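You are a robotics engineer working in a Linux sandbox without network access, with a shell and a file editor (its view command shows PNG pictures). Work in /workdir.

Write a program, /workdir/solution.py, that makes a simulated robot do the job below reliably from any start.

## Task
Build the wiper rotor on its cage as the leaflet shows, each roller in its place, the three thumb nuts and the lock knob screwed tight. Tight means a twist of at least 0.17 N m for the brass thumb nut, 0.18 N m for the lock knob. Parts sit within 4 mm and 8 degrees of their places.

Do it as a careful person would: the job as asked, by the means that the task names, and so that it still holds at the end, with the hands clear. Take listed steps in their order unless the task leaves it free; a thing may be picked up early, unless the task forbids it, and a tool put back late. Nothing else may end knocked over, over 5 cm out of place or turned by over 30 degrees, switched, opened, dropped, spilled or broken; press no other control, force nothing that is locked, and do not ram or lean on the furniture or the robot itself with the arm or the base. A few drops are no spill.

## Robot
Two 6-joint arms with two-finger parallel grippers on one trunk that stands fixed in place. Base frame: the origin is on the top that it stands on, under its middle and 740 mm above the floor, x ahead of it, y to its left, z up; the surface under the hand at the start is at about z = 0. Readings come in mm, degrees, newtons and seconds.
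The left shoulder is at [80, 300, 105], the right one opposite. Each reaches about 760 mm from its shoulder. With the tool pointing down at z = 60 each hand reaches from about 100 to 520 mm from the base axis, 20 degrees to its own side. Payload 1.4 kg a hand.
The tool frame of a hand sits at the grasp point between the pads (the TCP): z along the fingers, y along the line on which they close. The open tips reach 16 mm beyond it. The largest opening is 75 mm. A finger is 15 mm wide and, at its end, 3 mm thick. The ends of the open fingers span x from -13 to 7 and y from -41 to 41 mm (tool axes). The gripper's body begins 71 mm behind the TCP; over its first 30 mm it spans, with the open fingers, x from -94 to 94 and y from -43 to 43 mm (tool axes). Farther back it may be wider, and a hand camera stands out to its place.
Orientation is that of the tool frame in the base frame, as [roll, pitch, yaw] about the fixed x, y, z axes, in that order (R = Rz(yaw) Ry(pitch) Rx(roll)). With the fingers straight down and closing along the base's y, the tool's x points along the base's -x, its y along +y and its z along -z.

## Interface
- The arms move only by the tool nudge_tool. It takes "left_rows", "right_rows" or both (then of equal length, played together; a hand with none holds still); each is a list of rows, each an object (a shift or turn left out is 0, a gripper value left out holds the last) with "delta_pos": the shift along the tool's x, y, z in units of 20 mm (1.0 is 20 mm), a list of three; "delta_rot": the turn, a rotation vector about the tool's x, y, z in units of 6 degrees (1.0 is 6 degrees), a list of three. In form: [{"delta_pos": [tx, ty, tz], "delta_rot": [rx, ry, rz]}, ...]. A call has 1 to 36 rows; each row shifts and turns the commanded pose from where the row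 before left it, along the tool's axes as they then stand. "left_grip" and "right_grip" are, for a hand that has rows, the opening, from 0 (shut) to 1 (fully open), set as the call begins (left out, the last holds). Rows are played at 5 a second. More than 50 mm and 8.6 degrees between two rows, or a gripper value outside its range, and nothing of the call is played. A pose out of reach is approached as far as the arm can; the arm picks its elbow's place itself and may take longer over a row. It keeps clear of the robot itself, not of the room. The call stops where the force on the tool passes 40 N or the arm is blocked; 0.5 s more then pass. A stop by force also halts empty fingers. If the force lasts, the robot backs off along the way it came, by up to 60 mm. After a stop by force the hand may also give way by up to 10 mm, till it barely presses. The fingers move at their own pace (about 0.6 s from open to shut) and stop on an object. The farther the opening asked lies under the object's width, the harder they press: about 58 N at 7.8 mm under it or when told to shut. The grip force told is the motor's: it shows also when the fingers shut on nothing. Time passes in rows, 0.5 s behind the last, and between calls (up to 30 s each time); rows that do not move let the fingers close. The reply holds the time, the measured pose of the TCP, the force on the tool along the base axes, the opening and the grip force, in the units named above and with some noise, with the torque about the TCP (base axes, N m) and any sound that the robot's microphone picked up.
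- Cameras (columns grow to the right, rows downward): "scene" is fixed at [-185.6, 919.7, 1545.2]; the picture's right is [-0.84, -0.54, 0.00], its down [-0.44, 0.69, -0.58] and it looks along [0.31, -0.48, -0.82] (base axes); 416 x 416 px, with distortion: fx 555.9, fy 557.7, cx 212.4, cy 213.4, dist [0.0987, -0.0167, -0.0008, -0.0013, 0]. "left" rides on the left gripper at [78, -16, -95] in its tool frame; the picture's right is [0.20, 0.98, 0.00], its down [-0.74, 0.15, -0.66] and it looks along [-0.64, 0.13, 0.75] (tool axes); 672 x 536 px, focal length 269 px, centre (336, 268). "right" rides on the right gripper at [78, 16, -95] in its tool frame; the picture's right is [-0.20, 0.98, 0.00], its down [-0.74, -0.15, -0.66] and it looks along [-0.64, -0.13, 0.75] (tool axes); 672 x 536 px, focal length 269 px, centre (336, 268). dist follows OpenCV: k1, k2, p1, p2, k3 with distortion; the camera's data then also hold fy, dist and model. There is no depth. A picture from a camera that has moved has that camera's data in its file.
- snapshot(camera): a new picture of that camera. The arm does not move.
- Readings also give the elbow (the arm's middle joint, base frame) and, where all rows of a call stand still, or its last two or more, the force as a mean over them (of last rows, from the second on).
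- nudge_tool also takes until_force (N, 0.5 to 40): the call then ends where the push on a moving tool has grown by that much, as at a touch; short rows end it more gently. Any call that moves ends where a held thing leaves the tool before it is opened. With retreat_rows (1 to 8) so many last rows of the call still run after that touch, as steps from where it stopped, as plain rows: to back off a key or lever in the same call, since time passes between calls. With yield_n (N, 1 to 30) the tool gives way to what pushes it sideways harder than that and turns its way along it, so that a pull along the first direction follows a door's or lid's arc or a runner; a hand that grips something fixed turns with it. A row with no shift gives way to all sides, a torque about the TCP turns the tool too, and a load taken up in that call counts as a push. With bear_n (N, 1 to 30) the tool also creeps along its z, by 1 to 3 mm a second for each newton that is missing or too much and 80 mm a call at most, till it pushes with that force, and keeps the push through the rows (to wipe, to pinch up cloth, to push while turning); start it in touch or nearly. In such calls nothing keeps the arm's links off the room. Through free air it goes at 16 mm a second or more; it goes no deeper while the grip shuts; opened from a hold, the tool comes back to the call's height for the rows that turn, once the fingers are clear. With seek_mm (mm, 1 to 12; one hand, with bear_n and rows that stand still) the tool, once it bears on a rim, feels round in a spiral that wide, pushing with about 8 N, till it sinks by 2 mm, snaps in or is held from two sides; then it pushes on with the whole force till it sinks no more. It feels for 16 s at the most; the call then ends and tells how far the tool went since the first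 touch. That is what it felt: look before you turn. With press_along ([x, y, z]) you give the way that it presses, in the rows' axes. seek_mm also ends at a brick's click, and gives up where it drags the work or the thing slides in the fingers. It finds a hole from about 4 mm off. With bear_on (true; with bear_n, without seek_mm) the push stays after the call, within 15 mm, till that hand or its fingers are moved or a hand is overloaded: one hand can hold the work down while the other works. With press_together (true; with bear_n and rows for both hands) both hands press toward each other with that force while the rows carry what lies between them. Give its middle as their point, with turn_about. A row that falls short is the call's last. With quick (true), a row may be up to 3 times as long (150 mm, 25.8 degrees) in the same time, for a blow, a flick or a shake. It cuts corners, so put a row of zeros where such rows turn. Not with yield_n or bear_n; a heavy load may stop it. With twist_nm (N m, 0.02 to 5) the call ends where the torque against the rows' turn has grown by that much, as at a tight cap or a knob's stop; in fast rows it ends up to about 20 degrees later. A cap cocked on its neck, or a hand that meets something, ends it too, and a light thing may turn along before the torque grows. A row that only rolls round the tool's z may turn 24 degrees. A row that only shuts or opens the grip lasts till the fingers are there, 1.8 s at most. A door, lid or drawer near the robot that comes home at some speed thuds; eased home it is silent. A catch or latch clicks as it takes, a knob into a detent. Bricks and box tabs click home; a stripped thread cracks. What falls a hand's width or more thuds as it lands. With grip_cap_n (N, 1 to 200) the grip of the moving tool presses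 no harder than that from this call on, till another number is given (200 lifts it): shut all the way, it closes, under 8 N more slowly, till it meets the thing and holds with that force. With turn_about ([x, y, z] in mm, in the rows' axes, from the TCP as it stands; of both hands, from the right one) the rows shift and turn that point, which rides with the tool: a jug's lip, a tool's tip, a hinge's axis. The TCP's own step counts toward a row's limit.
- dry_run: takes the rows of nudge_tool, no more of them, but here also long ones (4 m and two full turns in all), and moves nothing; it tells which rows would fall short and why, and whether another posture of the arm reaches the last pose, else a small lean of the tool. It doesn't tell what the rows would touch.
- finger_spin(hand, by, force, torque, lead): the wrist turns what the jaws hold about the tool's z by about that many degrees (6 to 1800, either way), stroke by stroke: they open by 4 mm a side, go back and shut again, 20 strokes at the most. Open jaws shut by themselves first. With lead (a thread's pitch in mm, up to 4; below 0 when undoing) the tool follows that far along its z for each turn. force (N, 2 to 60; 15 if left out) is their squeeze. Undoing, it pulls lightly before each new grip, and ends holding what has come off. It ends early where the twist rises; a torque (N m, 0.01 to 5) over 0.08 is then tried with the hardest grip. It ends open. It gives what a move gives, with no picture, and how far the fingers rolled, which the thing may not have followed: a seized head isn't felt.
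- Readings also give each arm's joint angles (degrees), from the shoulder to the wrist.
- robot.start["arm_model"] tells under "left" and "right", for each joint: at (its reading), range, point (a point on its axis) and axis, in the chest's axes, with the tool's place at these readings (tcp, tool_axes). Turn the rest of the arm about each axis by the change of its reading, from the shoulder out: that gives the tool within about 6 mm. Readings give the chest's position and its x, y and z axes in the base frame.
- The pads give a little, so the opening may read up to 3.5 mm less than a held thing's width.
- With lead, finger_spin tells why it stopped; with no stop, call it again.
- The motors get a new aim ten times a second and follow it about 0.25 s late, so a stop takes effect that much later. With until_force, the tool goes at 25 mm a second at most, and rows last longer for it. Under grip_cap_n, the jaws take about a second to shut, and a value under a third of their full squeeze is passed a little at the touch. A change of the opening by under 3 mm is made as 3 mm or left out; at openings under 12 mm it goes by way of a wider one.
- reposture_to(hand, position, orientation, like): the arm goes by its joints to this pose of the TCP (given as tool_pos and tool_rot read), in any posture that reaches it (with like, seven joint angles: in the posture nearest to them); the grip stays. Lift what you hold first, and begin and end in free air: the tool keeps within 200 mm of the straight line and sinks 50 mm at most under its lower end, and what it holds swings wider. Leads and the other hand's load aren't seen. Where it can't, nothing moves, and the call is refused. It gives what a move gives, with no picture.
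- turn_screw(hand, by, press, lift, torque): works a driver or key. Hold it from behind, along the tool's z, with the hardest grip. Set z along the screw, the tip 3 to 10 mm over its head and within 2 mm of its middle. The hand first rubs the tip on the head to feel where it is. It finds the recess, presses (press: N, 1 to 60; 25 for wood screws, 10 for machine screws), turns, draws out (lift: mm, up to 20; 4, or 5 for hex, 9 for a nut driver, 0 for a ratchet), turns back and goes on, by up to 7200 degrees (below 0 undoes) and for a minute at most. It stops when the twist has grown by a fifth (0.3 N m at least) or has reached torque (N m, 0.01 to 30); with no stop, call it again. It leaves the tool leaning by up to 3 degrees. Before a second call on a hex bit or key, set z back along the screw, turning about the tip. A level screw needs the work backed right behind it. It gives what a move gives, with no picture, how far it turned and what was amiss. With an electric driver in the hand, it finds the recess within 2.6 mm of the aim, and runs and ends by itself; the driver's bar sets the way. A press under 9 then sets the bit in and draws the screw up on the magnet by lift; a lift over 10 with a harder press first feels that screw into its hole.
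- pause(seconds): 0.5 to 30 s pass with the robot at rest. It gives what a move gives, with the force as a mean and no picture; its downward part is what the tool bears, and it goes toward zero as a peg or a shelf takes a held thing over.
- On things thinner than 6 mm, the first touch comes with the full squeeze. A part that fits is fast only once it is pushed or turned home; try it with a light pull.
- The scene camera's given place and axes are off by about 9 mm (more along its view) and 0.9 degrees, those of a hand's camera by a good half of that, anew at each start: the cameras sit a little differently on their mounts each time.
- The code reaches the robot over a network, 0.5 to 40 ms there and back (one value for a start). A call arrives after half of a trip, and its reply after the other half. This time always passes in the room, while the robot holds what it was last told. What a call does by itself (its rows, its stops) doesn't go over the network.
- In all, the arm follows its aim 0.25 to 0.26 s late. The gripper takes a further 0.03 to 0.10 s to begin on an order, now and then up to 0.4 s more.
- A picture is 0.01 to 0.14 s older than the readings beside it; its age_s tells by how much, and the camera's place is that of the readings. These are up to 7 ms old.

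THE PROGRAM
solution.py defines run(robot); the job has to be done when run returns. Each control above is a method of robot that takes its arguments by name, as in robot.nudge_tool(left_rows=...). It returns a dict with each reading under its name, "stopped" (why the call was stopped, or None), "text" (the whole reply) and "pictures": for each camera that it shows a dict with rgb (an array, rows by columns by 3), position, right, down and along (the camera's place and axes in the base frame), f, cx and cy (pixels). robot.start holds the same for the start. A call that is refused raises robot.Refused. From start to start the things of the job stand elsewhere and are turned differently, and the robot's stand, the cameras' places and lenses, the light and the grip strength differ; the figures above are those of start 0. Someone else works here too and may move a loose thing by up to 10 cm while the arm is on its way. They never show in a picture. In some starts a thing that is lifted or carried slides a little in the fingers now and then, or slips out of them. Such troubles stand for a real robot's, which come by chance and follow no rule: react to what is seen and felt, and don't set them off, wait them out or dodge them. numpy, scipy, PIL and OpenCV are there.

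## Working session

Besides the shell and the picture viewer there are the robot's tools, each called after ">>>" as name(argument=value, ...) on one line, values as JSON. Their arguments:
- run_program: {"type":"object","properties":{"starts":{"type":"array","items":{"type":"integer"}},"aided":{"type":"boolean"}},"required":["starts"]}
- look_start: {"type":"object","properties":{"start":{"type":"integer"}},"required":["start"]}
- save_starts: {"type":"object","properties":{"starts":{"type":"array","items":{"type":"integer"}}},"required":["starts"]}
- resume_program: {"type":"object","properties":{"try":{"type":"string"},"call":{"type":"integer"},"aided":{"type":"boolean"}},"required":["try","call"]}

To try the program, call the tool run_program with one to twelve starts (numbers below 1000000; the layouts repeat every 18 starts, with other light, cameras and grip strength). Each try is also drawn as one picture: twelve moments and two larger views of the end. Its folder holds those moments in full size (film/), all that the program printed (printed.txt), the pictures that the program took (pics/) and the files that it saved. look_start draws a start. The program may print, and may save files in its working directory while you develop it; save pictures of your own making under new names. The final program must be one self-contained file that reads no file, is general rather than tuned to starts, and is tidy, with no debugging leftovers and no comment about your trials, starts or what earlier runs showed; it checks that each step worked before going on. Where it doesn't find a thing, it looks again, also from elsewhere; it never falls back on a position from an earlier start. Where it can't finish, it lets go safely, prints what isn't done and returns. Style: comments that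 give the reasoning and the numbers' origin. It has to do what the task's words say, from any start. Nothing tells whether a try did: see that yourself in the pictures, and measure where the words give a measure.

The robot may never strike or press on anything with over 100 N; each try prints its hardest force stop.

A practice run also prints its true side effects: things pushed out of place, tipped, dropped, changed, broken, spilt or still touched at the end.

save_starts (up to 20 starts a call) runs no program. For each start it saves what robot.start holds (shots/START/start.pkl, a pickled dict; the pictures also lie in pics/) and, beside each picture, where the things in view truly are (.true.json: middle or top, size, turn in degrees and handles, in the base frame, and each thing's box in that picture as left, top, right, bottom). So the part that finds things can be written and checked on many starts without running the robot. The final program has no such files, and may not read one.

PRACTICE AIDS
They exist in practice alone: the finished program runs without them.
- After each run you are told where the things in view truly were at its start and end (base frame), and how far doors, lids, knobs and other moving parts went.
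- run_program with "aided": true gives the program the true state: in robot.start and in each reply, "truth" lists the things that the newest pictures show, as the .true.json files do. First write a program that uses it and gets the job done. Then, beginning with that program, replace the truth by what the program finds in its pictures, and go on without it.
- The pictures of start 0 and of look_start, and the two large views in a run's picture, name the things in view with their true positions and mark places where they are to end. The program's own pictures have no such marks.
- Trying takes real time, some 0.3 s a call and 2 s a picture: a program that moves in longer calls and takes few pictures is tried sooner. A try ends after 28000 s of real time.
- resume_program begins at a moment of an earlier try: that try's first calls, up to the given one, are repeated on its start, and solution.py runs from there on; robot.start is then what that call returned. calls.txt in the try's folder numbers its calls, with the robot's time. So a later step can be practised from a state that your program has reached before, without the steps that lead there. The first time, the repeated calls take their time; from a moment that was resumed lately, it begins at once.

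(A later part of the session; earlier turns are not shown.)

```bash
cd /workdir && ls && wc -l src/*.py *.py && cat src/a_head.py src/b_arm.py
```

```text
build.py
dev.py
exp.py
fake.py
hooks.py
lib0.py
old
pics
runs
shots
show.py
solution.py
src
start0
state.py
t1.py
v
    89 src/a_head.py
   108 src/b_arm.py
   262 src/c_see.py
    90 src/d_models.py
   267 src/e_move.py
   104 src/f_calib.py
    98 src/g_survey.py
   144 src/h_find.py
   139 src/i_plan.py
     5 build.py
    98 dev.py
    14 exp.py
    20 fake.py
    26 hooks.py
    86 lib0.py
     9 show.py
  1010 solution.py
     2 state.py
    15 t1.py
  2586 total
"""Builds the wiper rotor on its cage.

All lengths are in mm and all angles in degrees.  The "world" frame is that of
the jig: its origin lies on the table under the middle of the cage, x points to
the green dot and z up.  Poses are 4 x 4 matrices.
"""
import math
import re

import cv2
import numpy as np
from scipy import ndimage
from scipy.spatial import ConvexHull, cKDTree


class Failed(Exception):
    """A step did not work; the text says which."""


# ---------------------------------------------------------------- geometry

X, Y, Z = np.eye(3)


def unit(v):
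    return v / (np.linalg.norm(v, axis=-1, keepdims=True) + 1e-12)


def rmat(rotation_vector):
    return cv2.Rodrigues(np.radians(np.asarray(rotation_vector, float)))[0]


def rvec(matrix):
    return np.degrees(cv2.Rodrigues(np.ascontiguousarray(matrix[:3, :3]))[0].ravel())


def pose(at=(0, 0, 0), turn=None):
    T = np.eye(4)
    T[:3, 3] = at
    if turn is not None:
        T[:3, :3] = turn
    return T


def inv(T):
    return pose(-T[:3, :3].T @ T[:3, 3], T[:3, :3].T)


def apply(T, points):
    return np.asarray(points, float) @ T[:3, :3].T + T[:3, 3]


def shifted(T, by):
    return pose(T[:3, 3] + by, T[:3, :3])


def twisted(T, twist, about=None):
    """T turned by twist[3:] about a point (its own origin if none is given), then shifted by twist[:3]."""
    about = T[:3, 3] if about is None else about
    R = rmat(twist[3:])
    return pose(about + R @ (T[:3, 3] - about) + twist[:3], R @ T[:3, :3])


def between(A, B):
    """The twist that takes pose A to pose B."""
    return np.r_[B[:3, 3] - A[:3, 3], rvec(B[:3, :3] @ A[:3, :3].T)]


def angle(a, b):
    return math.degrees(math.acos(np.clip(unit(a) @ unit(b), -1, 1)))


def heading(v):
    return math.degrees(math.atan2(v[1], v[0]))


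def wrap(a, period=360):
    return (a + period / 2) % period - period / 2


def polar(radius, bearing, z=0.0):
    return np.array([radius * math.cos(math.radians(bearing)), radius * math.sin(math.radians(bearing)), z])


def tool_turn(bearing, pitch, roll=0.0):
    """Fingers down, then leant by pitch so that they point toward the bearing; the camera hangs behind."""
    return rmat(Z * bearing) @ rmat(-Y * pitch) @ rmat(Z * roll) @ np.diag([-1.0, 1.0, -1.0])


# ---------------------------------------------------------------- the arms

# Joint ranges and link lengths are those of robot.start["arm_model"].  Of its seven readings the
# third is a dummy that stays at 0; it is left out here.
LOW = np.array([-148.0, -88, 2, -88, 2, -118])
HIGH = np.array([173.0, 118, 175, 88, 178, 118])
UPPER_ARM, FOREARM, WRIST = 264.0, np.array([245.0, 0, 60]), 74.0
HAND = np.array([166.3, 0, -44])  # wrist centre to TCP, along and across the last axis
TO_TOOL = rmat(Y * 90)

# Where an arm truly is differs from its readings by: the place of its foot (6 numbers), a zero
# error of each joint (6), a sag of each joint under gravity (6, degrees per N m) and the place
# of its camera on the hand (6).  These are fitted to pictures, from the following means and spreads.
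FOOT, ZERO, SAG, MOUNT = slice(0, 6), slice(6, 12), slice(12, 18), slice(18, 24)
ERROR_MEAN = np.r_[np.zeros(12), 0, 0.03, 0.06, 0.4, 1.0, 0.5, np.zeros(6)]
ERROR_SPREAD = np.array([60, 60, 8, 0.7, 0.7, 4, 0.01, 2.5, 2.5, 2.5, 2.5, 2.5,
                         0.01, 0.02, 0.03, 0.1, 0.3, 0.5, 4, 4, 4, 0.5, 0.5, 0.5])


class Arm:
    """The geometry of one arm: as the robot reckons it (base frame) and as it truly is (world frame)."""

    def __init__(self, side, mount):
        self.side = side  # 1 left, -1 right
        self.shoulder = np.array([60, 300.0 * side, 105])
        self.told_mount = mount
        self.errors = ERROR_MEAN.copy()
        self.placement = np.eye(4)  # base frame to world, roughly; the FOOT errors refine it

    def chain(self, q):
        """The joints' places, their axes and the tool's pose, in the base frame."""
        s = self.side
        R1 = rmat(Z * -s * q[0])
        R2 = R1 @ rmat(Y * q[1])
        R3 = R1 @ rmat(Y * (q[1] + q[2] - 90))
        R4 = R1 @ rmat(Y * (q[1] + q[2] + q[3] - 90))
        R5 = R4 @ rmat(Z * s * (q[4] - 90))
        R6 = R5 @ rmat(X * -s * q[5])
        places = np.cumsum([self.shoulder, 20 * R1[:, 0], UPPER_ARM * R2[:, 2], R3 @ FOREARM,
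                            WRIST * R4[:, 0], np.zeros(3)], axis=0)
        axes = np.array([-s * Z, R1[:, 1], R1[:, 1], R1[:, 1], s * R4[:, 2], -s * R5[:, 0]])
        return places, axes, pose(places[5] + R6 @ HAND, R6 @ TO_TOOL)

    def read_pose(self, q):
        return self.chain(q)[2]

    def read_joints(self, T):
        """The joint angles for a tool pose in the base frame (elbow up), or None where it is too far."""
        R6 = T[:3, :3] @ TO_TOOL.T
        w = T[:3, 3] - R6 @ HAND - self.shoulder
        swing = heading(w)
        M = rmat(Z * -swing) @ R6
        dip = math.atan2(-M[2, 0], M[0, 0])
        out = math.hypot(w[0], w[1]) - 20 - WRIST * math.cos(dip)
        up = w[2] + WRIST * math.sin(dip)
        a, b, c = UPPER_ARM, np.linalg.norm(FOREARM), math.hypot(out, up)
        if not abs(a - b) < c < a + b:
            return None
        q2 = 90 - math.degrees(math.atan2(up, out) + math.acos((a * a + c * c - b * b) / (2 * a * c)))
        q3 = 180 - math.degrees(math.acos((a * a + b * b - c * c) / (2 * a * b)) - math.atan2(FOREARM[2], FOREARM[0]))
        s = self.side
        return np.array([-s * swing, q2, q3, math.degrees(dip) - q2 - q3 + 90,
                         90 + s * math.degrees(math.asin(np.clip(M[1, 0], -1, 1))),
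                         -s * math.degrees(math.atan2(-M[1, 2], M[1, 1]))])

    def gravity(self, q):
        """The torque of gravity on each joint, N m.  The masses are rough; the SAG numbers scale them."""
        p, axes, T = self.chain(q)
        middles = np.array([(p[1] + p[2]) / 2, (p[2] + p[3]) / 2, (p[3] + p[4]) / 2, p[4], apply(T, [-40, 0, -90])])
        weights = 9.81e-3 * np.array([1.2, 1.0, 0.45, 0.4, 0.7])
        levers = np.array([weights[first:] @ (middles[first:] - p[j]) for j, first in enumerate((0, 0, 1, 2, 3, 4))])
        return axes[:, 1] * levers[:, 0] - axes[:, 0] * levers[:, 1]

    def foot(self, errors=None):
        e = self.errors if errors is None else errors
        return twisted(self.placement, e[FOOT], apply(self.placement, self.shoulder))

    def true_joints(self, q, errors=None):
        e = self.errors if errors is None else errors
        return q + e[ZERO] + e[SAG] * self.gravity(q)

    def tool(self, q, errors=None):
        """Where the tool truly is, in the world, when the joints read q."""
        return self.foot(errors) @ self.read_pose(self.true_joints(q, errors))

    def mount(self, errors=None):
        return twisted(self.told_mount, (self.errors if errors is None else errors)[MOUNT])

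    def camera(self, q, errors=None):
        return self.tool(q, errors) @ self.mount(errors)

    def solve(self, T, margin=2.0):
        """The readings at which the tool truly has the world pose T; None if that is too near a limit."""
        wanted = self.read_joints(inv(self.foot()) @ T)
        if wanted is None:
            return None
        q = wanted - self.errors[ZERO]
        for _ in range(2):
            q = q + wanted - self.true_joints(q)
        # Below 32 degrees the elbow is so straight that small steps of the tool need large ones of it.
        return q if room(q) >= margin and q[2] > 32 else None


def room(q):
    """How far the joints are from their nearest limit."""
    return min((q - LOW).min(), (HIGH - q).min())
```

```bash
cd /workdir && cat src/c_see.py src/d_models.py
```

```text
# ---------------------------------------------------------------- shapes and their edges in pictures


def circle(radius, z, at=(0, 0), count=None):
    """Points on a level circle, each with its tangent (rows of six numbers)."""
    count = count or int(np.clip(radius * 2, 8, 48))
    a = (np.arange(count) + 0.5) * 2 * np.pi / count
    return np.c_[at[0] + radius * np.cos(a), at[1] + radius * np.sin(a), np.full(count, z), -np.sin(a), np.cos(a), 0 * a]


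def segment(a, b, count):
    a, b = np.asarray(a, float), np.asarray(b, float)
    t = (np.arange(count)[:, None] + 1) / (count + 1)
    return np.c_[a + t * (b - a), np.tile(unit(b - a), (count, 1))]


def polygon(corners, z, spacing):
    corners = np.c_[corners, np.full(len(corners), z)]
    return np.vstack([segment(a, b, max(2, int(np.linalg.norm(b - a) / spacing)))
                      for a, b in zip(corners, np.roll(corners, -1, axis=0))])


def drum(radius, bottom, top, bore=0.0, at=(0, 0)):
    return [at[0], at[1], radius, bottom, top, bore]


class Shape:
    """A body made of upright cylinders ("drums"), with further edges and cylinders that only hide things."""

    def __init__(self, drums=(), edges=(), fillers=()):
        self.drums = np.reshape(drums, (-1, 6)).astype(float)
        self.solids = np.reshape(list(drums) + list(fillers), (-1, 6)).astype(float)
        edges = list(edges)
        for x, y, radius, bottom, top, bore in self.drums:
            edges += [circle(r, z, (x, y)) for r in (radius, bore) if r for z in (bottom, top)]
        self.edges = np.vstack(edges)

    def outline(self, eye):
        """The fixed edges and the two flanks of each drum as seen from the eye (own frame)."""
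        rows = [self.edges]
        for x, y, radius, bottom, top, _ in self.drums:
            away = math.hypot(eye[0] - x, eye[1] - y)
            if away > radius and top - bottom > 5:
                facing, half = heading(eye - [x, y, 0]), math.degrees(math.acos(radius / away))
                for bearing in (facing - half, facing + half):
                    foot = polar(radius, bearing) + [x, y, 0]
                    rows.append(segment(foot + Z * bottom, foot + Z * top, int(np.clip((top - bottom) / 3, 3, 16))))
        return np.vstack(rows)

    def contains(self, points):
        x, y, radius, bottom, top, bore = self.solids.T
        away = np.hypot(points[:, 0:1] - x, points[:, 1:2] - y)
        return ((away >= bore) & (away < radius) & (points[:, 2:3] > bottom) & (points[:, 2:3] < top)).any(axis=1)

    def hides(self, points, eye):
        """Whether the body lies between each point and the eye.  It is shrunk a little, to spare its own edges."""
        x, y, radius, bottom, top, bore = self.solids.T
        ray = (eye - points)[:, :, None] + 1e-9
        ox, oy = points[:, 0:1] - x, points[:, 1:2] - y
        a = ray[:, 0] ** 2 + ray[:, 1] ** 2
        b = ox * ray[:, 0] + oy * ray[:, 1]
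        c = ox ** 2 + oy ** 2
        root = np.sqrt(np.maximum(b * b - a * (c - (radius - 0.3) ** 2), 0))
        low, high = (bottom + 0.3 - points[:, 2:3]) / ray[:, 2], (top - 0.3 - points[:, 2:3]) / ray[:, 2]
        enter = np.maximum(np.maximum((-b - root) / a, np.minimum(low, high)), 0)
        leave = np.minimum(np.minimum((-b + root) / a, np.maximum(low, high)), 1)
        through_bore = np.maximum((a * enter + 2 * b) * enter, (a * leave + 2 * b) * leave) + c < (bore + 0.3) ** 2
        return ((leave > enter) & ~(through_bore & (bore > 0))).any(axis=1)


class Thing:
    def __init__(self, kind, shape, T):
        self.kind, self.shape, self.T = kind, shape, T

    @property
    def at(self):
        return self.T[:3, 3]

    def hides(self, points, eye):
        back = inv(self.T)
        return self.shape.hides(apply(back, points), apply(back, eye))


# The mat covers most of each picture.  Each picture is scaled so that the mat takes this colour, which
# takes out the camera's gain and colour cast.
MAT_COLOUR = np.array([83, 118, 100], np.float32)
# The ranges of redness, blueness and lightness (see View) that each material showed under many lights.
COLOURS = {"mat": [(-0.48, -0.22), (-0.28, -0.04), (-0.9, 0.5)],
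           "white": [(-0.14, 0.1), (-0.17, 0.1), (0.05, 9)],
           "steel": [(-0.14, 0.1), (-0.14, 0.1), (-0.45, 9)],
           "black": [(-0.2, 0.1), (-0.13, 0.1), (-9, 0.1)],
           "brown": [(0.1, 0.55), (-0.5, -0.1), (-9, 0.15)],
           "tan": [(0.02, 0.22), (-0.42, -0.14), (-0.1, 9)],
           "brass": [(-0.3, 0.4), (-9, -0.42), (-9, 9)],
           "blue": [(-9, -0.12), (0.12, 9), (-9, 9)]}


class View:
    """One picture of a hand's camera, with the readings at which it was taken."""

    def __init__(self, arm, q, gap, picture):
        self.arm, self.q, self.gap = arm, q, gap
        self.rgb = np.asarray(picture["rgb"], np.float32)
        self.size = np.array(self.rgb.shape[1::-1])
        self.f = picture["f"]
        self.centre = np.array([picture["cx"], picture["cy"]]) - 0.5
        smooth = cv2.GaussianBlur(self.rgb, (0, 0), 0.7) + 4
        few = smooth[::3, ::3].reshape(-1, 3)
        green = few[(few[:, 1] > 1.2 * few[:, 0]) & (few[:, 1] > 1.03 * few[:, 2]) & (few[:, 1] > 40)]
        self.mat = np.median(green, axis=0) if len(green) > 300 else MAT_COLOUR
        logs = np.log(smooth * (MAT_COLOUR / self.mat))
        # Redness and blueness are log ratios to green and so do not change in a shadow; lightness is 0 for the mat.
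        self.red, self.blue = logs[..., 0] - logs[..., 1], logs[..., 2] - logs[..., 1]
        self.light = logs[..., 1] - math.log(MAT_COLOUR[1])
        self.masks = {}
        self.update()

    def coloured(self, colour):
        if colour not in self.masks:
            ranges = zip((self.red, self.blue, self.light), COLOURS[colour])
            self.masks[colour] = np.all([(low < value) & (value < high) for value, (low, high) in ranges], axis=0).astype(np.uint8)
        return self.masks[colour]

    def update(self, slack=np.zeros(6)):
        """Takes the camera's pose from the arm's present calibration; slack is what this one picture adds."""
        self.slack = slack
        self.T = twisted(self.arm.camera(self.q), slack)
        self.open = np.ones(self.rgb.shape[:2], np.uint8)
        for corners in gripper_outline(self.gap) + [box((14, -94), (-64, 64), (-66, -125))]:
            pixels, _ = self.project(apply(self.tool, corners))
            cv2.fillConvexPoly(self.open, cv2.convexHull(np.round(pixels).astype(np.int32)), 0)
        self.open = cv2.erode(self.open, np.ones((5, 5), np.uint8), borderValue=0)

    @property
    def eye(self):
        return self.T[:3, 3]

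    @property
    def tool(self):
        return self.T @ inv(self.arm.mount())

    def project(self, points):
        local = (points - self.eye) @ self.T[:3, :3]
        return local[..., :2] / np.maximum(local[..., 2:], 5) * self.f + self.centre, local[..., 2]

    def rays(self, pixels):
        flat = (np.asarray(pixels, float) - self.centre) / self.f
        return np.concatenate([flat, np.ones(flat.shape[:-1] + (1,))], axis=-1) @ self.T[:3, :3].T

    def on_level(self, pixels, z):
        """Where the pixels' rays meet the height z; rays that do not go down end far away."""
        rays = self.rays(pixels)
        return self.eye + rays * (z - self.eye[2]) / np.minimum(rays[..., 2:], -1e-3)

    def locate(self, points):
        """The pixel (row, column) of each point, and whether it is in the picture and clear of the gripper."""
        pixels, depth = self.project(points)
        column, row = np.moveaxis(np.clip(np.round(pixels), 0, self.size - 1).astype(int), -1, 0)
        return (row, column), (self.open[row, column] > 0) & (depth > 20)


class Match:
    """The edges of a thing, each paired with the nearest strong edge of a picture within reach (pixels)."""

    def __init__(self, view, thing, reach, others=(), masked=True):
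        rows = thing.shape.outline(apply(inv(thing.T), view.eye))
        points, tangents = apply(thing.T, rows[:, :3]), rows[:, 3:] @ thing.T[:3, :3].T
        keep = np.flatnonzero(view.locate(points)[1]) if masked else np.arange(len(points))
        for other in [thing] + [o for o in others if o is not thing and in_the_way(o, thing, view.eye)]:
            keep = keep[~other.hides(points[keep], view.eye)]
        points, tangents = points[keep], tangents[keep]
        pixels, depth = view.project(points)
        along = unit(view.project(points + 0.1 * tangents)[0] - pixels)
        across = along[:, ::-1] * [1, -1]
        self.points, self.pixels, self.reach = points, pixels, reach
        self.offset, self.strength = self.search(view, pixels, along, across, reach)
        # How the edge moves across itself in the picture when its point moves in the world.
        flat = (pixels - view.centre) / view.f
        local = np.c_[across, -(across * flat).sum(axis=1)] * (view.f / depth)[:, None]
        self.gradient = local @ view.T[:3, :3].T

    @staticmethod
    def search(view, pixels, along, across, reach):
        if not len(pixels):
            return np.zeros(0), np.zeros(0)
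        steps = np.arange(-reach - 1, reach + 1.01, 0.5)
        profile = 0
        for aside in (-0.7, 0, 0.7):
            grid = ((pixels + aside * along)[:, None] + steps[:, None] * across[:, None]).astype(np.float32)
            profile = profile + cv2.remap(view.rgb, grid[..., 0], grid[..., 1], cv2.INTER_CUBIC,
                                          borderMode=cv2.BORDER_REPLICATE) / 3
        slope = np.linalg.norm(profile[:, 2:] - profile[:, :-2], axis=2) * (MAT_COLOUR[1] / view.mat[1])
        before, here, after, steps = slope[:, :-2], slope[:, 1:-1], slope[:, 2:], steps[2:-2]
        # A slope of 40 grey levels a pixel is a plain edge; a stronger one farther off is no better.
        score = (here >= before) * (here >= after) * np.minimum(here, 40) * np.exp(-0.5 * (steps / (0.6 * reach)) ** 2)
        best = np.arange(len(pixels)), score.argmax(axis=1)
        a, b, c = before[best], here[best], after[best]
        offset = steps[best[1]] + np.clip(0.25 * (a - c) / np.minimum(a - 2 * b + c, -1e-6), -0.5, 0.5)
        return offset, np.where((score[best] > 0) & (b > 7), np.minimum(b / 30, 1), 0)

    def weights(self):
        """Far pairs count less (Cauchy).  Neighbouring pairs share their errors, so all count as 25 at most."""
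        noise = max(0.4, self.reach / 5)
        w = self.strength / (1 + (self.offset / (1.2 * noise)) ** 2)
        return w * min(1, 25 / (w.sum() + 1e-9)) / noise ** 2

    def rows(self, about):
        """The change of each edge's place for a twist of the thing about a point."""
        return np.c_[self.gradient, np.radians(np.cross(self.points - about, self.gradient))]

    def agreement(self, within=1.0):
        """How many of the edges that should show do show where they should (weak ones count less)."""
        return float((np.minimum(2 * self.strength, 1) * (abs(self.offset) < within)).sum())


def in_the_way(other, thing, eye):
    """A quick test, by bounding spheres, whether the other thing could hide some of this one."""
    def sphere(t):
        solids = t.shape.solids
        middle = (solids[:, 3].min() + solids[:, 4].max()) / 2
        size = math.hypot((np.hypot(solids[:, 0], solids[:, 1]) + solids[:, 2]).max(), solids[:, 4].max() - middle)
        line = apply(t.T, Z * middle) - eye
        return line, math.degrees(math.asin(min(1, size / np.linalg.norm(line))))
    (a, wide_a), (b, wide_b) = sphere(other), sphere(thing)
    return angle(a, b) < wide_a + wide_b


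class Equations:
    """Weighted least squares, gathered term by term."""

    def __init__(self, count):
        self.H, self.g = np.zeros((count, count)), np.zeros(count)

    def add(self, index, rows, wanted, weights):
        weighted = rows.T * weights
        self.H[np.ix_(index, index)] += weighted @ rows
        self.g[index] += weighted @ wanted

    def expect(self, index, wanted, spread):
        self.add(index, np.eye(len(index)), wanted, 1 / np.asarray(spread, float) ** 2)

    def solve(self):
        return np.linalg.solve(self.H, self.g)


def fit(thing, views, spread, reaches=(4, 3, 2, 2), others=()):
    """Moves a thing onto its edges in the views.  The spread (a twist) says how far off it may be at first.

    Returns the share of its visible edges that then agree with the pictures, and their number.
    """
    start, index = thing.T, np.arange(6)
    for reach in reaches:
        equations = Equations(6)
        equations.expect(index, between(thing.T, start), spread)
        matches = [Match(view, thing, reach, others) for view in views]
        for match in matches:
            equations.add(index, match.rows(thing.at), match.offset, match.weights())
        thing.T = twisted(thing.T, equations.solve())
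    count = sum(len(match.offset) for match in matches)
    return sum(match.agreement() for match in matches) / max(count, 1), count


# ---------------------------------------------------------------- what the gripper, the jig and the parts look like

# All sizes that the task does not give were measured in the hand cameras' pictures.


def box(x, y, z):
    return np.array([[a, b, c] for a in x for b in y for c in z], float)


def finger_shape(sign):
    """Three straight pieces of one finger's outline, in the tool frame with y counted from its pad."""
    ends = np.array([[(6.76, 2.95, 11.4), (6.56, 6.6, -8.4)], [(6.65, 8.8, -16), (7.55, 19.85, -45)],
                     [(-11.5, -0.2, 7), (-52.7, 2.2, -37.8)]]) * [1, sign, 1]
    return Shape(edges=[segment(a, b, 12) for a, b in ends], fillers=[drum(0.5, -71, -70)])


FINGER_TIP = np.vstack([box((7, -4), (0, 2.6), (16,)), box((7, -30), (0, 7.5), (-12,))])
FINGER_ROOT = np.vstack([FINGER_TIP[4:], box((9, -74), (3, 26), (-57, -82)), box((-90,), (3, 26), (-62, -82))])
CARRIAGE = box((12, -94), (-46, 46), (-68, -96))


def gripper_outline(gap):
    """The gripper as convex pieces, each given by its corners."""
    return [(piece + Y * gap / 2) * [1, sign, 1] for piece in (FINGER_TIP, FINGER_ROOT) for sign in (1, -1)] + [CARRIAGE]


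# The jig, measured in pictures from many sides.  Its rods are named by the dots at their feet.
RODS = {"green": polar(40, 0), "red": polar(40, 120), "yellow": polar(40, -120)}
DOTS = {"green": np.array([62.8, 0.8, 10]), "red": np.array([-30.75, 55, 10]), "yellow": np.array([-30.8, -53.2, 10])}
CAGE_TOP, ROD_SHOULDER, ROD_TOP = 18.0, 157.5, 175.0
ROD_DRUMS = [d for at in RODS.values() for d in (drum(4, CAGE_TOP, ROD_SHOULDER, at=at), drum(3, ROD_SHOULDER, ROD_TOP, at=at))]
PLATE_EDGES = [polygon([(-79.8, -84.9), (74.4, -84.9), (74.4, 84.9), (-79.8, 84.9)], 10, 7),
               polygon([(-77.4, -42.8), (-66.1, -42.8), (-66.1, 42.8), (-77.4, 42.8)], 10, 5),
               circle(49.9, CAGE_TOP), circle(28.9, CAGE_TOP)] + [circle(9, 10, at) for at in DOTS.values()]
PLATE_FILLERS = [drum(49.9, 10, CAGE_TOP, 28.9)] + [drum(9, 10, 19, at=polar(52, b)) for b in (60, 180, 300)]
PLATE = Thing("jig", Shape(edges=PLATE_EDGES, fillers=PLATE_FILLERS + ROD_DRUMS), np.eye(4))
JIG = Thing("jig", Shape(ROD_DRUMS, PLATE_EDGES, PLATE_FILLERS), np.eye(4))




def hexagon(radius, z):
    return polygon([polar(radius, b)[:2] for b in range(0, 360, 60)], z, 1.7)


def spider_shape():
    edges, fillers = [hexagon(6.35, 60.5)], [drum(5.5, 41.6, 60.5)]
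    edges += [segment(polar(6.35, b, 41.6), polar(6.35, b, 60.5), 4) for b in range(0, 360, 60)]
    for b in (0, 120, 240):
        one_arm = [circle(3.25, 6, (40, 0), 10)]
        for z in (0, 6):
            one_arm += [segment(polar(16.5, 60 * side, z), [41, 10.05 * side, z], 8) for side in (1, -1)]
            one_arm += [np.roll(circle(10.1, z, (40, 0), 20), 5, axis=0)[:10]]
        edges.append(np.vstack(one_arm) @ np.kron(np.eye(2), rmat(Z * b)).T)
        fillers += [drum(10.1, 0, 6, 3.25, polar(40, b))] + [drum(13.6 - r / 10, 0, 6, at=polar(r, b)) for r in (5, 11, 17, 22, 26)]
    return Shape([drum(9, 6, 28.2), drum(6.75, 28.2, 41.6), drum(2.9, 60.5, 72.2)], edges, fillers)


class Kind:
    """A sort of part.  Its frame has its origin in the middle of its underside, as it is to be mounted.

    It is gripped across "width", with the fingertips no lower than "reach".  It looks the same after a
    turn by "period" about its axis (0: after any turn), and "either_way" if it may also be upside down.
    """

    def __init__(self, name, count, colour, shape, face, width, reach, period=0, either_way=False):
        self.name, self.count, self.colour, self.shape, self.face = name, count, colour, shape, face
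        self.width, self.reach, self.period, self.either_way = width, reach, period, either_way
        solids = shape.solids
        self.height = solids[:, 4].max()
        self.radius = (np.hypot(solids[:, 0], solids[:, 1]) + solids[:, 2]).max()
        self.size = max(self.radius, min(self.height, 45))

    def at(self, T):
        return Thing(self, self.shape, T)


def roller(name, colour, height):
    return Kind(name + " roller", 4, colour, Shape([drum(10, 0, height, 4.5)]), height, 20, max(4, height - 24), either_way=True)


LONG, MEDIUM, SHORT = roller("long", "white", 42), roller("medium", "brown", 32), roller("short", "black", 22)
RING = Kind("guide ring", 1, "tan", Shape([drum(50, 0, 8, 30)], [circle(4.7, 8, at, 12) for at in RODS.values()]),
            8, 20, 2, period=120, either_way=True)
SPIDER = Kind("drive spider", 1, "steel", spider_shape(), 6, 18, 10, period=120)
NUT = Kind("thumb nut", 3, "brass", Shape([drum(11, 4.5, 13.8, 3.3), drum(6.5, 0, 4.5, 3.3)]), 13.8, 22, 3.5)
DISC = Kind("spreader disc", 1, "steel", Shape([drum(28.2, 0, 2.2), drum(11.6, 4, 13, 7.2)], [], [drum(11.6, 0, 4, 7.2)]), 2.2, 23, 6)
COUPLING = Kind("hex coupling", 1, "blue", Shape([drum(14.1, 0, 20.2)], [hexagon(6.7, 20.2)]), 20.2, 24.2, 4, period=60, either_way=True)
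KNOB = Kind("lock knob", 1, "black", Shape([drum(15.1, 5, 13.2), drum(8, 0, 5)], [circle(13.1, 15.8)], [drum(13.1, 13.2, 15.8)]), 13.2, 30, 3.5)
KINDS = [LONG, MEDIUM, SHORT, RING, SPIDER, NUT, DISC, COUPLING, KNOB]
```

```bash
cd /workdir && cat src/e_move.py src/f_calib.py
```

```text
# ---------------------------------------------------------------- keeping clear of things


def surface(thing, spacing=5.0):
    """Points all over a thing, in the world."""
    rings = []
    for x, y, radius, bottom, top, bore in thing.shape.solids:
        levels = np.linspace(bottom, top, int((top - bottom) / spacing) + 2)
        lids = [(r, z) for r in np.arange(bore, radius - 2, spacing) for z in (bottom, top)]
        for r, z in [(radius, z) for z in levels] + lids:
            rings.append(circle(r, z, (x, y), max(6, int(2 * np.pi * r / spacing)))[:, :3])
    return apply(thing.T, np.vstack(rings))


def limb_balls(arm, q):
    """The arm behind the gripper as a row of balls: their middles in the world and their radii."""
    places, axes, T = arm.chain(arm.true_joints(q))
    limbs = [(places[0] - Z * 90, places[0], 50), (places[1], places[2], 45), (places[2], places[3], 45),
             (places[3], places[4], 42), (places[4], places[4] + 55 * arm.side * axes[4], 35),
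             (places[4], apply(T, [-44, 0, -110]), 34),
             (apply(T, [-15, 0, -125]), apply(T @ arm.told_mount, [0, 0, -25]), 12)]
    middles = [np.linspace(a, b, int(np.linalg.norm(b - a) / (0.6 * r)) + 2) for a, b, r in limbs]
    return apply(arm.foot(), np.vstack(middles)), np.repeat([r for _, _, r in limbs], [len(m) for m in middles])


def faces(corners):
    return np.unique(np.round(ConvexHull(corners).equations, 4), axis=0)


CAMERA_BOX = box((-16, 16), (-16, 16), (2, -36))  # in the camera's frame
TIP_FACES, ROOT_FACES, CARRIAGE_FACES, CAMERA_FACES = map(faces, (FINGER_TIP, FINGER_ROOT, CARRIAGE, CAMERA_BOX))


def outside(planes, points):
    """How far the nearest point is from a convex body, at the least."""
    return (points @ planes[:, :3].T + planes[:, 3]).max(axis=1).min(initial=99.0)


def from_own_arm(arm, q, gap):
    """How far gripper and camera stay outside the room that the robot keeps free round the arm's own foot and upper arm."""
    places, _, T = arm.chain(q)
    corners = np.vstack(gripper_outline(gap)[2:] + [box((-94, -40), (0,), (-68, -96)), apply(arm.told_mount, CAMERA_BOX)])
    points, least = apply(T, corners), 99.0
    for a, b, radius in ((places[0] * [1, 1, 0], places[0], 70), (places[1], places[2], 48)):
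        share = np.clip((points - a) @ (b - a) / ((b - a) @ (b - a)), 0, 1)
        least = min(least, np.linalg.norm(points - a - share[:, None] * (b - a), axis=1).min() - radius)
    return least


class Obstacles:
    """Points on everything that a hand has to keep clear of."""

    def __init__(self, points):
        self.points = np.vstack(points)
        self.tree = cKDTree(self.points)

    def from_gripper(self, arm, T, gap):
        """The least distance of gripper and camera from things; for all but the fingertips also from the table."""
        near = self.points[self.tree.query_ball_point(apply(T, [0, 0, -60]), 170)]
        local = apply(inv(T), near)
        folded = np.c_[local[:, 0], abs(local[:, 1]) - gap / 2, local[:, 2]]
        camera = T @ arm.told_mount
        return min(outside(TIP_FACES, folded), outside(ROOT_FACES, folded), outside(CARRIAGE_FACES, local),
                   outside(CAMERA_FACES, apply(inv(camera), near)),
                   apply(camera, CAMERA_BOX)[:, 2].min(), apply(T, np.vstack(gripper_outline(gap)[2:]))[:, 2].min())

    def from_limbs(self, arm, q):
        middles, radii = limb_balls(arm, q)
        moving = slice(8, None)  # the first balls are the arm's foot and shoulder
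        return min((self.tree.query(middles[moving], distance_upper_bound=150)[0] - radii[moving]).min(),
                   (middles[moving, 2] - radii[moving]).min())

    def from_arm(self, arm, q, gap):
        return min(self.from_gripper(arm, arm.tool(q), gap), self.from_limbs(arm, q), from_own_arm(arm, q, gap))

    def clearance(self, arm, q, gap, load=None):
        """The least distance of the arm, and of a load given by points in the tool frame, from things and table."""
        T = arm.tool(q)
        least = min(self.from_arm(arm, q, gap), apply(T, [0, 0, 16])[2])
        if load is not None:
            load = apply(T, load)
            least = min(least, self.tree.query(load, distance_upper_bound=60)[0].min(), load[:, 2].min())
        return least


# ---------------------------------------------------------------- moving a hand

# Shoulder, elbow and wrist angles that carry the hand about 250 and 370 mm above the table.
HIGH_POSTURES = np.array([[-5.0, 80, 85], [-20, 80, 70]])
# A joint's turn by one degree moves the hand by about so many mm.
LEVER = np.array([7.0, 7, 6, 4.5, 3.5, 2.5])


def span(q0, q1):
    return float(np.linalg.norm((q1 - q0) * LEVER))


def eased(count):
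    """Shares of a way that begin and end slowly, so that the trailing arm neither cuts corners nor swings."""
    rows = np.arange(count)
    pace = np.minimum(np.minimum(rows, rows[::-1]) * 0.4 + 0.25, 1)
    return np.cumsum(pace) / pace.sum()


class Hand:
    def __init__(self, robot, name):
        self.robot, self.name = robot, name
        start = robot.start
        picture = start["pictures"][name]
        camera = pose(picture["position"], np.array([picture["right"], picture["down"], picture["along"]]).T)
        self.arm = Arm(1 if name == "left" else -1, inv(self.told_pose(start)) @ camera)
        self.note(start)
        # Rows go on from the last commanded pose, which no reading gives; "aim" keeps track of it.
        self.aim = self.q.copy()
        self.lag = np.zeros(6)  # by how much the aim has to lead the readings
        self.opening = self.gap
        self.held = None  # a Thing whose pose is in the tool frame

    def told_pose(self, reply):
        roll, pitch, yaw = reply[self.name + "_tool_rot"]
        return pose(reply[self.name + "_tool_pos"], rmat(Z * yaw) @ rmat(Y * pitch) @ rmat(X * roll))

    def note(self, reply):
        self.reply = reply
        # The tool's pose is read to 0.1 mm, which is finer than the joints' own readings of 0.1 degrees.
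        self.q = self.arm.read_joints(self.told_pose(reply))
        if self.q is None:
            self.q = np.delete(np.array(reply[self.name + "_joint angles"], float), 2)
        self.gap = reply[self.name + "_finger_gap"]
        self.force = np.array(reply.get(self.name + "_mean force", reply[self.name + "_contact_force"]), float)
        self.torque = np.array(reply[self.name + "_ft_torque"], float)

    @property
    def tool(self):
        return self.arm.tool(self.q)

    @property
    def goal(self):
        """The world pose that the tool was last sent to."""
        return self.arm.tool(self.aim - self.lag)

    def look(self):
        picture = self.robot.snapshot(camera=self.name)["pictures"][self.name]
        return View(self.arm, self.q, self.gap, picture)

    def play(self, goals, opening=None, **options):
        """Sends the hand through joint readings, one a row.  Returns why it ended early, or None."""
        if opening is not None:
            self.opening = opening
            options[self.name + "_grip"] = float(np.clip(opening / 75, 0, 1))
        for first in range(0, len(goals), 36):
            aims = [self.aim] + [q + self.lag for q in goals[first:first + 36]]
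            poses = [self.arm.read_pose(q) for q in aims]
            steps = [inv(a) @ b for a, b in zip(poses, poses[1:])]
            rows = [{"delta_pos": (s[:3, 3] / 20).tolist(), "delta_rot": (rvec(s) / 6).tolist()} for s in steps]
            self.note(self.robot.nudge_tool(**{self.name + "_rows": rows}, **options))
            self.aim = aims[-1]
            short = re.search(r".*(out of reach|short by).*", self.reply["text"])
            why = self.reply["stopped"] or (short and short.group(0))
            if why:
                # The command is left about where the tool got to on its way.
                way = np.vstack([np.linspace(a, b, 20) for a, b in zip(aims, aims[1:])])
                self.aim = min(way, key=lambda q: span(q, self.q))
                return why
        return None

    def still(self, rows):
        return [self.aim - self.lag] * rows

    def grip(self, opening, rows=4, **options):
        return self.play(self.still(rows), opening, **options)

    def joint_rows(self, q0, q1):
        for count in range(int(span(q0, q1) / 80) + 2, 400):
            goals = [q0 + share * (q1 - q0) for share in eased(count)]
            poses = [self.arm.read_pose(q) for q in [q0] + goals]
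            steps = np.array([between(a, b) for a, b in zip(poses, poses[1:])])
            # A row may have 50 mm and 8.6 degrees.
            if np.linalg.norm(steps[:, :3], axis=1).max() < 48 and np.linalg.norm(steps[:, 3:], axis=1).max() < 8.4:
                return goals

    def line_rows(self, T, step=12.0, start=None, about=None, turn_step=4.0):
        """Readings along the straight line to the world pose T; None if the arm cannot follow it.

        The point "about" (tool frame) is the one that goes straight.
        """
        offset = pose((0, 0, 0) if about is None else about)
        start = (self.goal if start is None else start) @ offset
        twist = between(start, T @ offset)
        count = int(max(np.linalg.norm(twist[:3]) / step, np.linalg.norm(twist[3:]) / turn_step)) + 1
        goals = [self.arm.solve(twisted(start, twist * (i + 1) / count) @ inv(offset), 0.3) for i in range(count)]
        return None if any(q is None for q in goals) else goals

    def line(self, T, step=12.0, about=None, **options):
        goals = self.line_rows(T, step, about=about)
        if goals is None:
            raise Failed(f"the {self.name} arm cannot follow a straight line from here")
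        return self.play(goals, **options)

    def route(self, target, obstacles, margin=25.0):
        """The corners of a short way in joint space that keeps the margin, save near its two ends."""
        start, gap = self.aim - self.lag, max(self.gap, self.opening)
        load = None if self.held is None else surface(self.held, 8)
        ends = [(q, obstacles.clearance(self.arm, q, gap, load)) for q in (start, target)]
        known = {}

        def free(a, b):
            def allowed(q):
                needed = min([margin] + [clear - 1.5 + 0.12 * span(q, end) for end, clear in ends])
                return obstacles.clearance(self.arm, q, gap, load) >= needed
            key = a.tobytes() + b.tobytes()
            if key not in known:
                way = np.linspace(a, b, int(span(a, b) / 20) + 2)[1:]
                known[key] = all(map(allowed, way[2::5])) and all(map(allowed, way))
            return known[key]

        def raised(share, height, posture):
            q = start + share * (target - start)
            q[1:4] += height * (posture - q[1:4])
            return q

        lifts = [(0.2, HIGH_POSTURES[0])] + [(height, posture) for posture in HIGH_POSTURES for height in (0.4, 0.7, 1)]
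        ways = [[]] + [[raised(share, *lift)] for share in np.linspace(0, 1, 5) for lift in lifts]
        ways += [[raised(a, *first), raised(1 - b, *second)] for a in (0, 0.2) for b in (0, 0.2)
                 for first in lifts for second in lifts]
        ways.sort(key=lambda way: sum(map(span, [start] + way, way + [target])))
        # Where none of these will do, ways by chance may: over one corner, or out, up, over and in again.
        chance = np.random.default_rng(0)
        detours = [[raised(chance.random(), *lifts[i]) + chance.normal(0, 100 / LEVER)] for i in chance.integers(0, 7, 200)]
        detours += [[start + chance.normal(0, 40 / LEVER), raised(0.1, *lifts[i]), raised(0.9, *lifts[i]),
                     target + chance.normal(0, 40 / LEVER)] for i in chance.integers(1, 7, 300)]
        for way in ways + detours:
            if all(room(q) > 1 and q[2] > 32 for q in way) and all(map(free, [start] + way, way + [target])):
                return way + [target]
        return None

    def travel(self, target, obstacles, opening=None):
        corners = self.route(target, obstacles)
        if corners is None:
            raise Failed(f"there is no free way for the {self.name} arm")
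        starts = [self.aim - self.lag] + corners
        return self.settle(target, [q for a, b in zip(starts, corners) for q in self.joint_rows(a, b)], opening)

    def approach_rows(self, q):
        """A last small swing into q that is the same each time, so that friction and play always lie alike.

        Shoulder, elbow and wrist pitch turn as they do when the hand goes down, which is what comes next.
        """
        lower = self.arm.solve(shifted(self.arm.tool(q), -Z * 3), -5)
        sense = np.ones(6) if lower is None else np.where(lower < q, -1.0, 1.0)
        sense[[0, 4, 5]] = 1
        back = q - sense * np.minimum([0.9, 0.7, 0.9, 0.9, 1.0, 1.0], np.maximum(np.where(sense > 0, q - LOW, HIGH - q) - 0.5, 0))
        return sense, [back, back] + [back + share * (q - back) for share in (0.4, 0.7, 0.9, 1, 1)]

    def settle(self, q, rows=(), opening=None):
        """Plays the rows, then swings into q.  Returns the twist by which the tool missed it."""
        sense, swing = self.approach_rows(q)
        # Coming in like that, each joint stays about a third of a degree short of its command.
        self.lag = 0.33 * sense
        why = self.play(list(rows) + swing, opening)
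        if why:
            raise Failed(f"the {self.name} arm was stopped: {why}")
        # What is left over is mostly a drift of the command; booking it so takes it out of the next move.
        self.aim = self.q + self.lag
        return between(self.tool, self.arm.tool(q))


# ---------------------------------------------------------------- calibration

# What a calibrated arm still misses in a single picture (mm and degrees).
SLACK = np.array([0.4, 0.4, 0.4, 0.08, 0.08, 0.08])


def blobs(mask, least):
    count, _, stats, middles = cv2.connectedComponentsWithStats(mask.astype(np.uint8))
    return [middles[i] for i in range(1, count) if stats[i, cv2.CC_STAT_AREA] >= least]


def find_dots(view):
    """The pixels of the red and the yellow dot and the jig's pose that they give, or None.

    Brown rollers, brass nuts and the leaflet's drawings have like colours, so a pair counts only at about
    the right distance and with the grey plate round both dots.
    """
    reds = blobs((view.red > 0.6) & (abs(view.blue) < 0.3), 8)
    yellows = blobs((view.blue < -0.55) & (view.red > 0.05) & (view.red < 0.45) & (view.light > 0.05), 8)
    grey = (abs(view.red) < 0.17) & (abs(view.blue) < 0.2)
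    span = DOTS["red"] - DOTS["yellow"]
    around = np.vstack([circle(14, 10, DOTS[name])[:, :3] for name in ("red", "yellow")]
                       + [polygon([(0, -72), (55, -72), (55, 72), (0, 72)], 10, 10)[:, :3]])
    best, found = 0.7, None
    for pair in ([red, yellow] for red in reds for yellow in yellows):
        a, b = view.on_level(pair, 10)
        scale = np.linalg.norm(a - b) / np.linalg.norm(span)
        if not 0.8 < scale < 1.25:
            continue
        turn = rmat(Z * (heading(a - b) - heading(span)))
        T = pose((a + b) / 2 - turn @ (DOTS["red"] + DOTS["yellow"]) / 2 * [scale, scale, 1], turn)
        pixel, _ = view.locate(apply(T, around * [scale, scale, 1]))
        score = grey[pixel].mean()
        if score > best:
            best, found = score, (np.array(pair), T)
    return found


def error_rows(function, errors):
    """The twist of a pose for a unit change of each of the arm's errors."""
    here = function(errors)
    return np.array([between(here, function(errors + step)) for step in 0.01 * np.eye(len(errors))]).T / 0.01


def calibrate_on_dots(arm, sightings):
    """The first, rough fit of the arm's errors: to the middles of two dots in each picture."""
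    dots = np.array([DOTS["red"], DOTS["yellow"]])
    index = np.arange(len(arm.errors))
    for noise in (20, 10, 5, 3, 2, 1.5, 1.5):
        equations = Equations(len(index))
        equations.expect(index, ERROR_MEAN - arm.errors, ERROR_SPREAD)
        for view, pixels in sightings:
            def seen(errors):
                view.T = arm.camera(view.q, errors)
                return view.project(dots)[0].ravel()
            rows = np.array([seen(arm.errors + step) - seen(arm.errors) for step in 0.01 * np.eye(len(index))]).T / 0.01
            missed = pixels.ravel() - seen(arm.errors)
            equations.add(index, rows, missed, 1 / (noise ** 2 + missed ** 2))
        arm.errors = arm.errors + equations.solve()


def fingers_in(view):
    """The two fingers as things, where the calibration puts them."""
    return [Thing("finger", finger_shape(sign), view.tool @ pose(Y * sign * view.gap / 2)) for sign in (1, -1)]


def calibrate_on_edges(arm, views, finger_views, jig, parts, reaches):
    """Fits the arm's errors to the edges of the jig, of the fingers and of parts that stand on the table.

    Each picture's slack and each part's place on the table are fitted along with them.
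    """
    own = np.arange(len(arm.errors))
    slack_index = len(own) + np.arange(6 * len(views)).reshape(-1, 6)
    part_index = len(own) + slack_index.size + np.arange(2 * len(parts)).reshape(-1, 2)
    chains = [error_rows(lambda e: arm.camera(view.q, e), arm.errors) for view in views]
    for reach in reaches:
        equations = Equations(len(own) + slack_index.size + part_index.size)
        equations.expect(own, ERROR_MEAN - arm.errors, ERROR_SPREAD)
        for index in part_index:
            equations.expect(index, np.zeros(2), [3, 3])
        for view, chain, index in zip(views, chains, slack_index):
            view.update(view.slack)
            equations.expect(index, -view.slack, SLACK)
            for thing, place in [(jig, [])] + list(zip(parts, part_index)):
                match = Match(view, thing, reach, [jig] + parts)
                rows = match.rows(view.eye)
                equations.add(np.r_[own, index, place].astype(int), np.c_[-rows @ chain, -rows, rows[:, :len(place)]],
                              match.offset, match.weights())
        for view in finger_views:
            view.update(view.slack)
            to_world = np.kron(np.eye(2), view.tool[:3, :3])
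            for finger in fingers_in(view):
                match = Match(view, finger, 2 * reach, masked=False)
                equations.add(own[MOUNT], -match.rows(view.eye) @ to_world, match.offset, match.weights())
        step = equations.solve()
        arm.errors = arm.errors + step[own]
        for view, index in zip(views, slack_index):
            view.slack = view.slack + step[index]
        for part, index in zip(parts, part_index):
            part.T = shifted(part.T, np.r_[step[index], 0])
    for view in views:
        view.update(view.slack)
```

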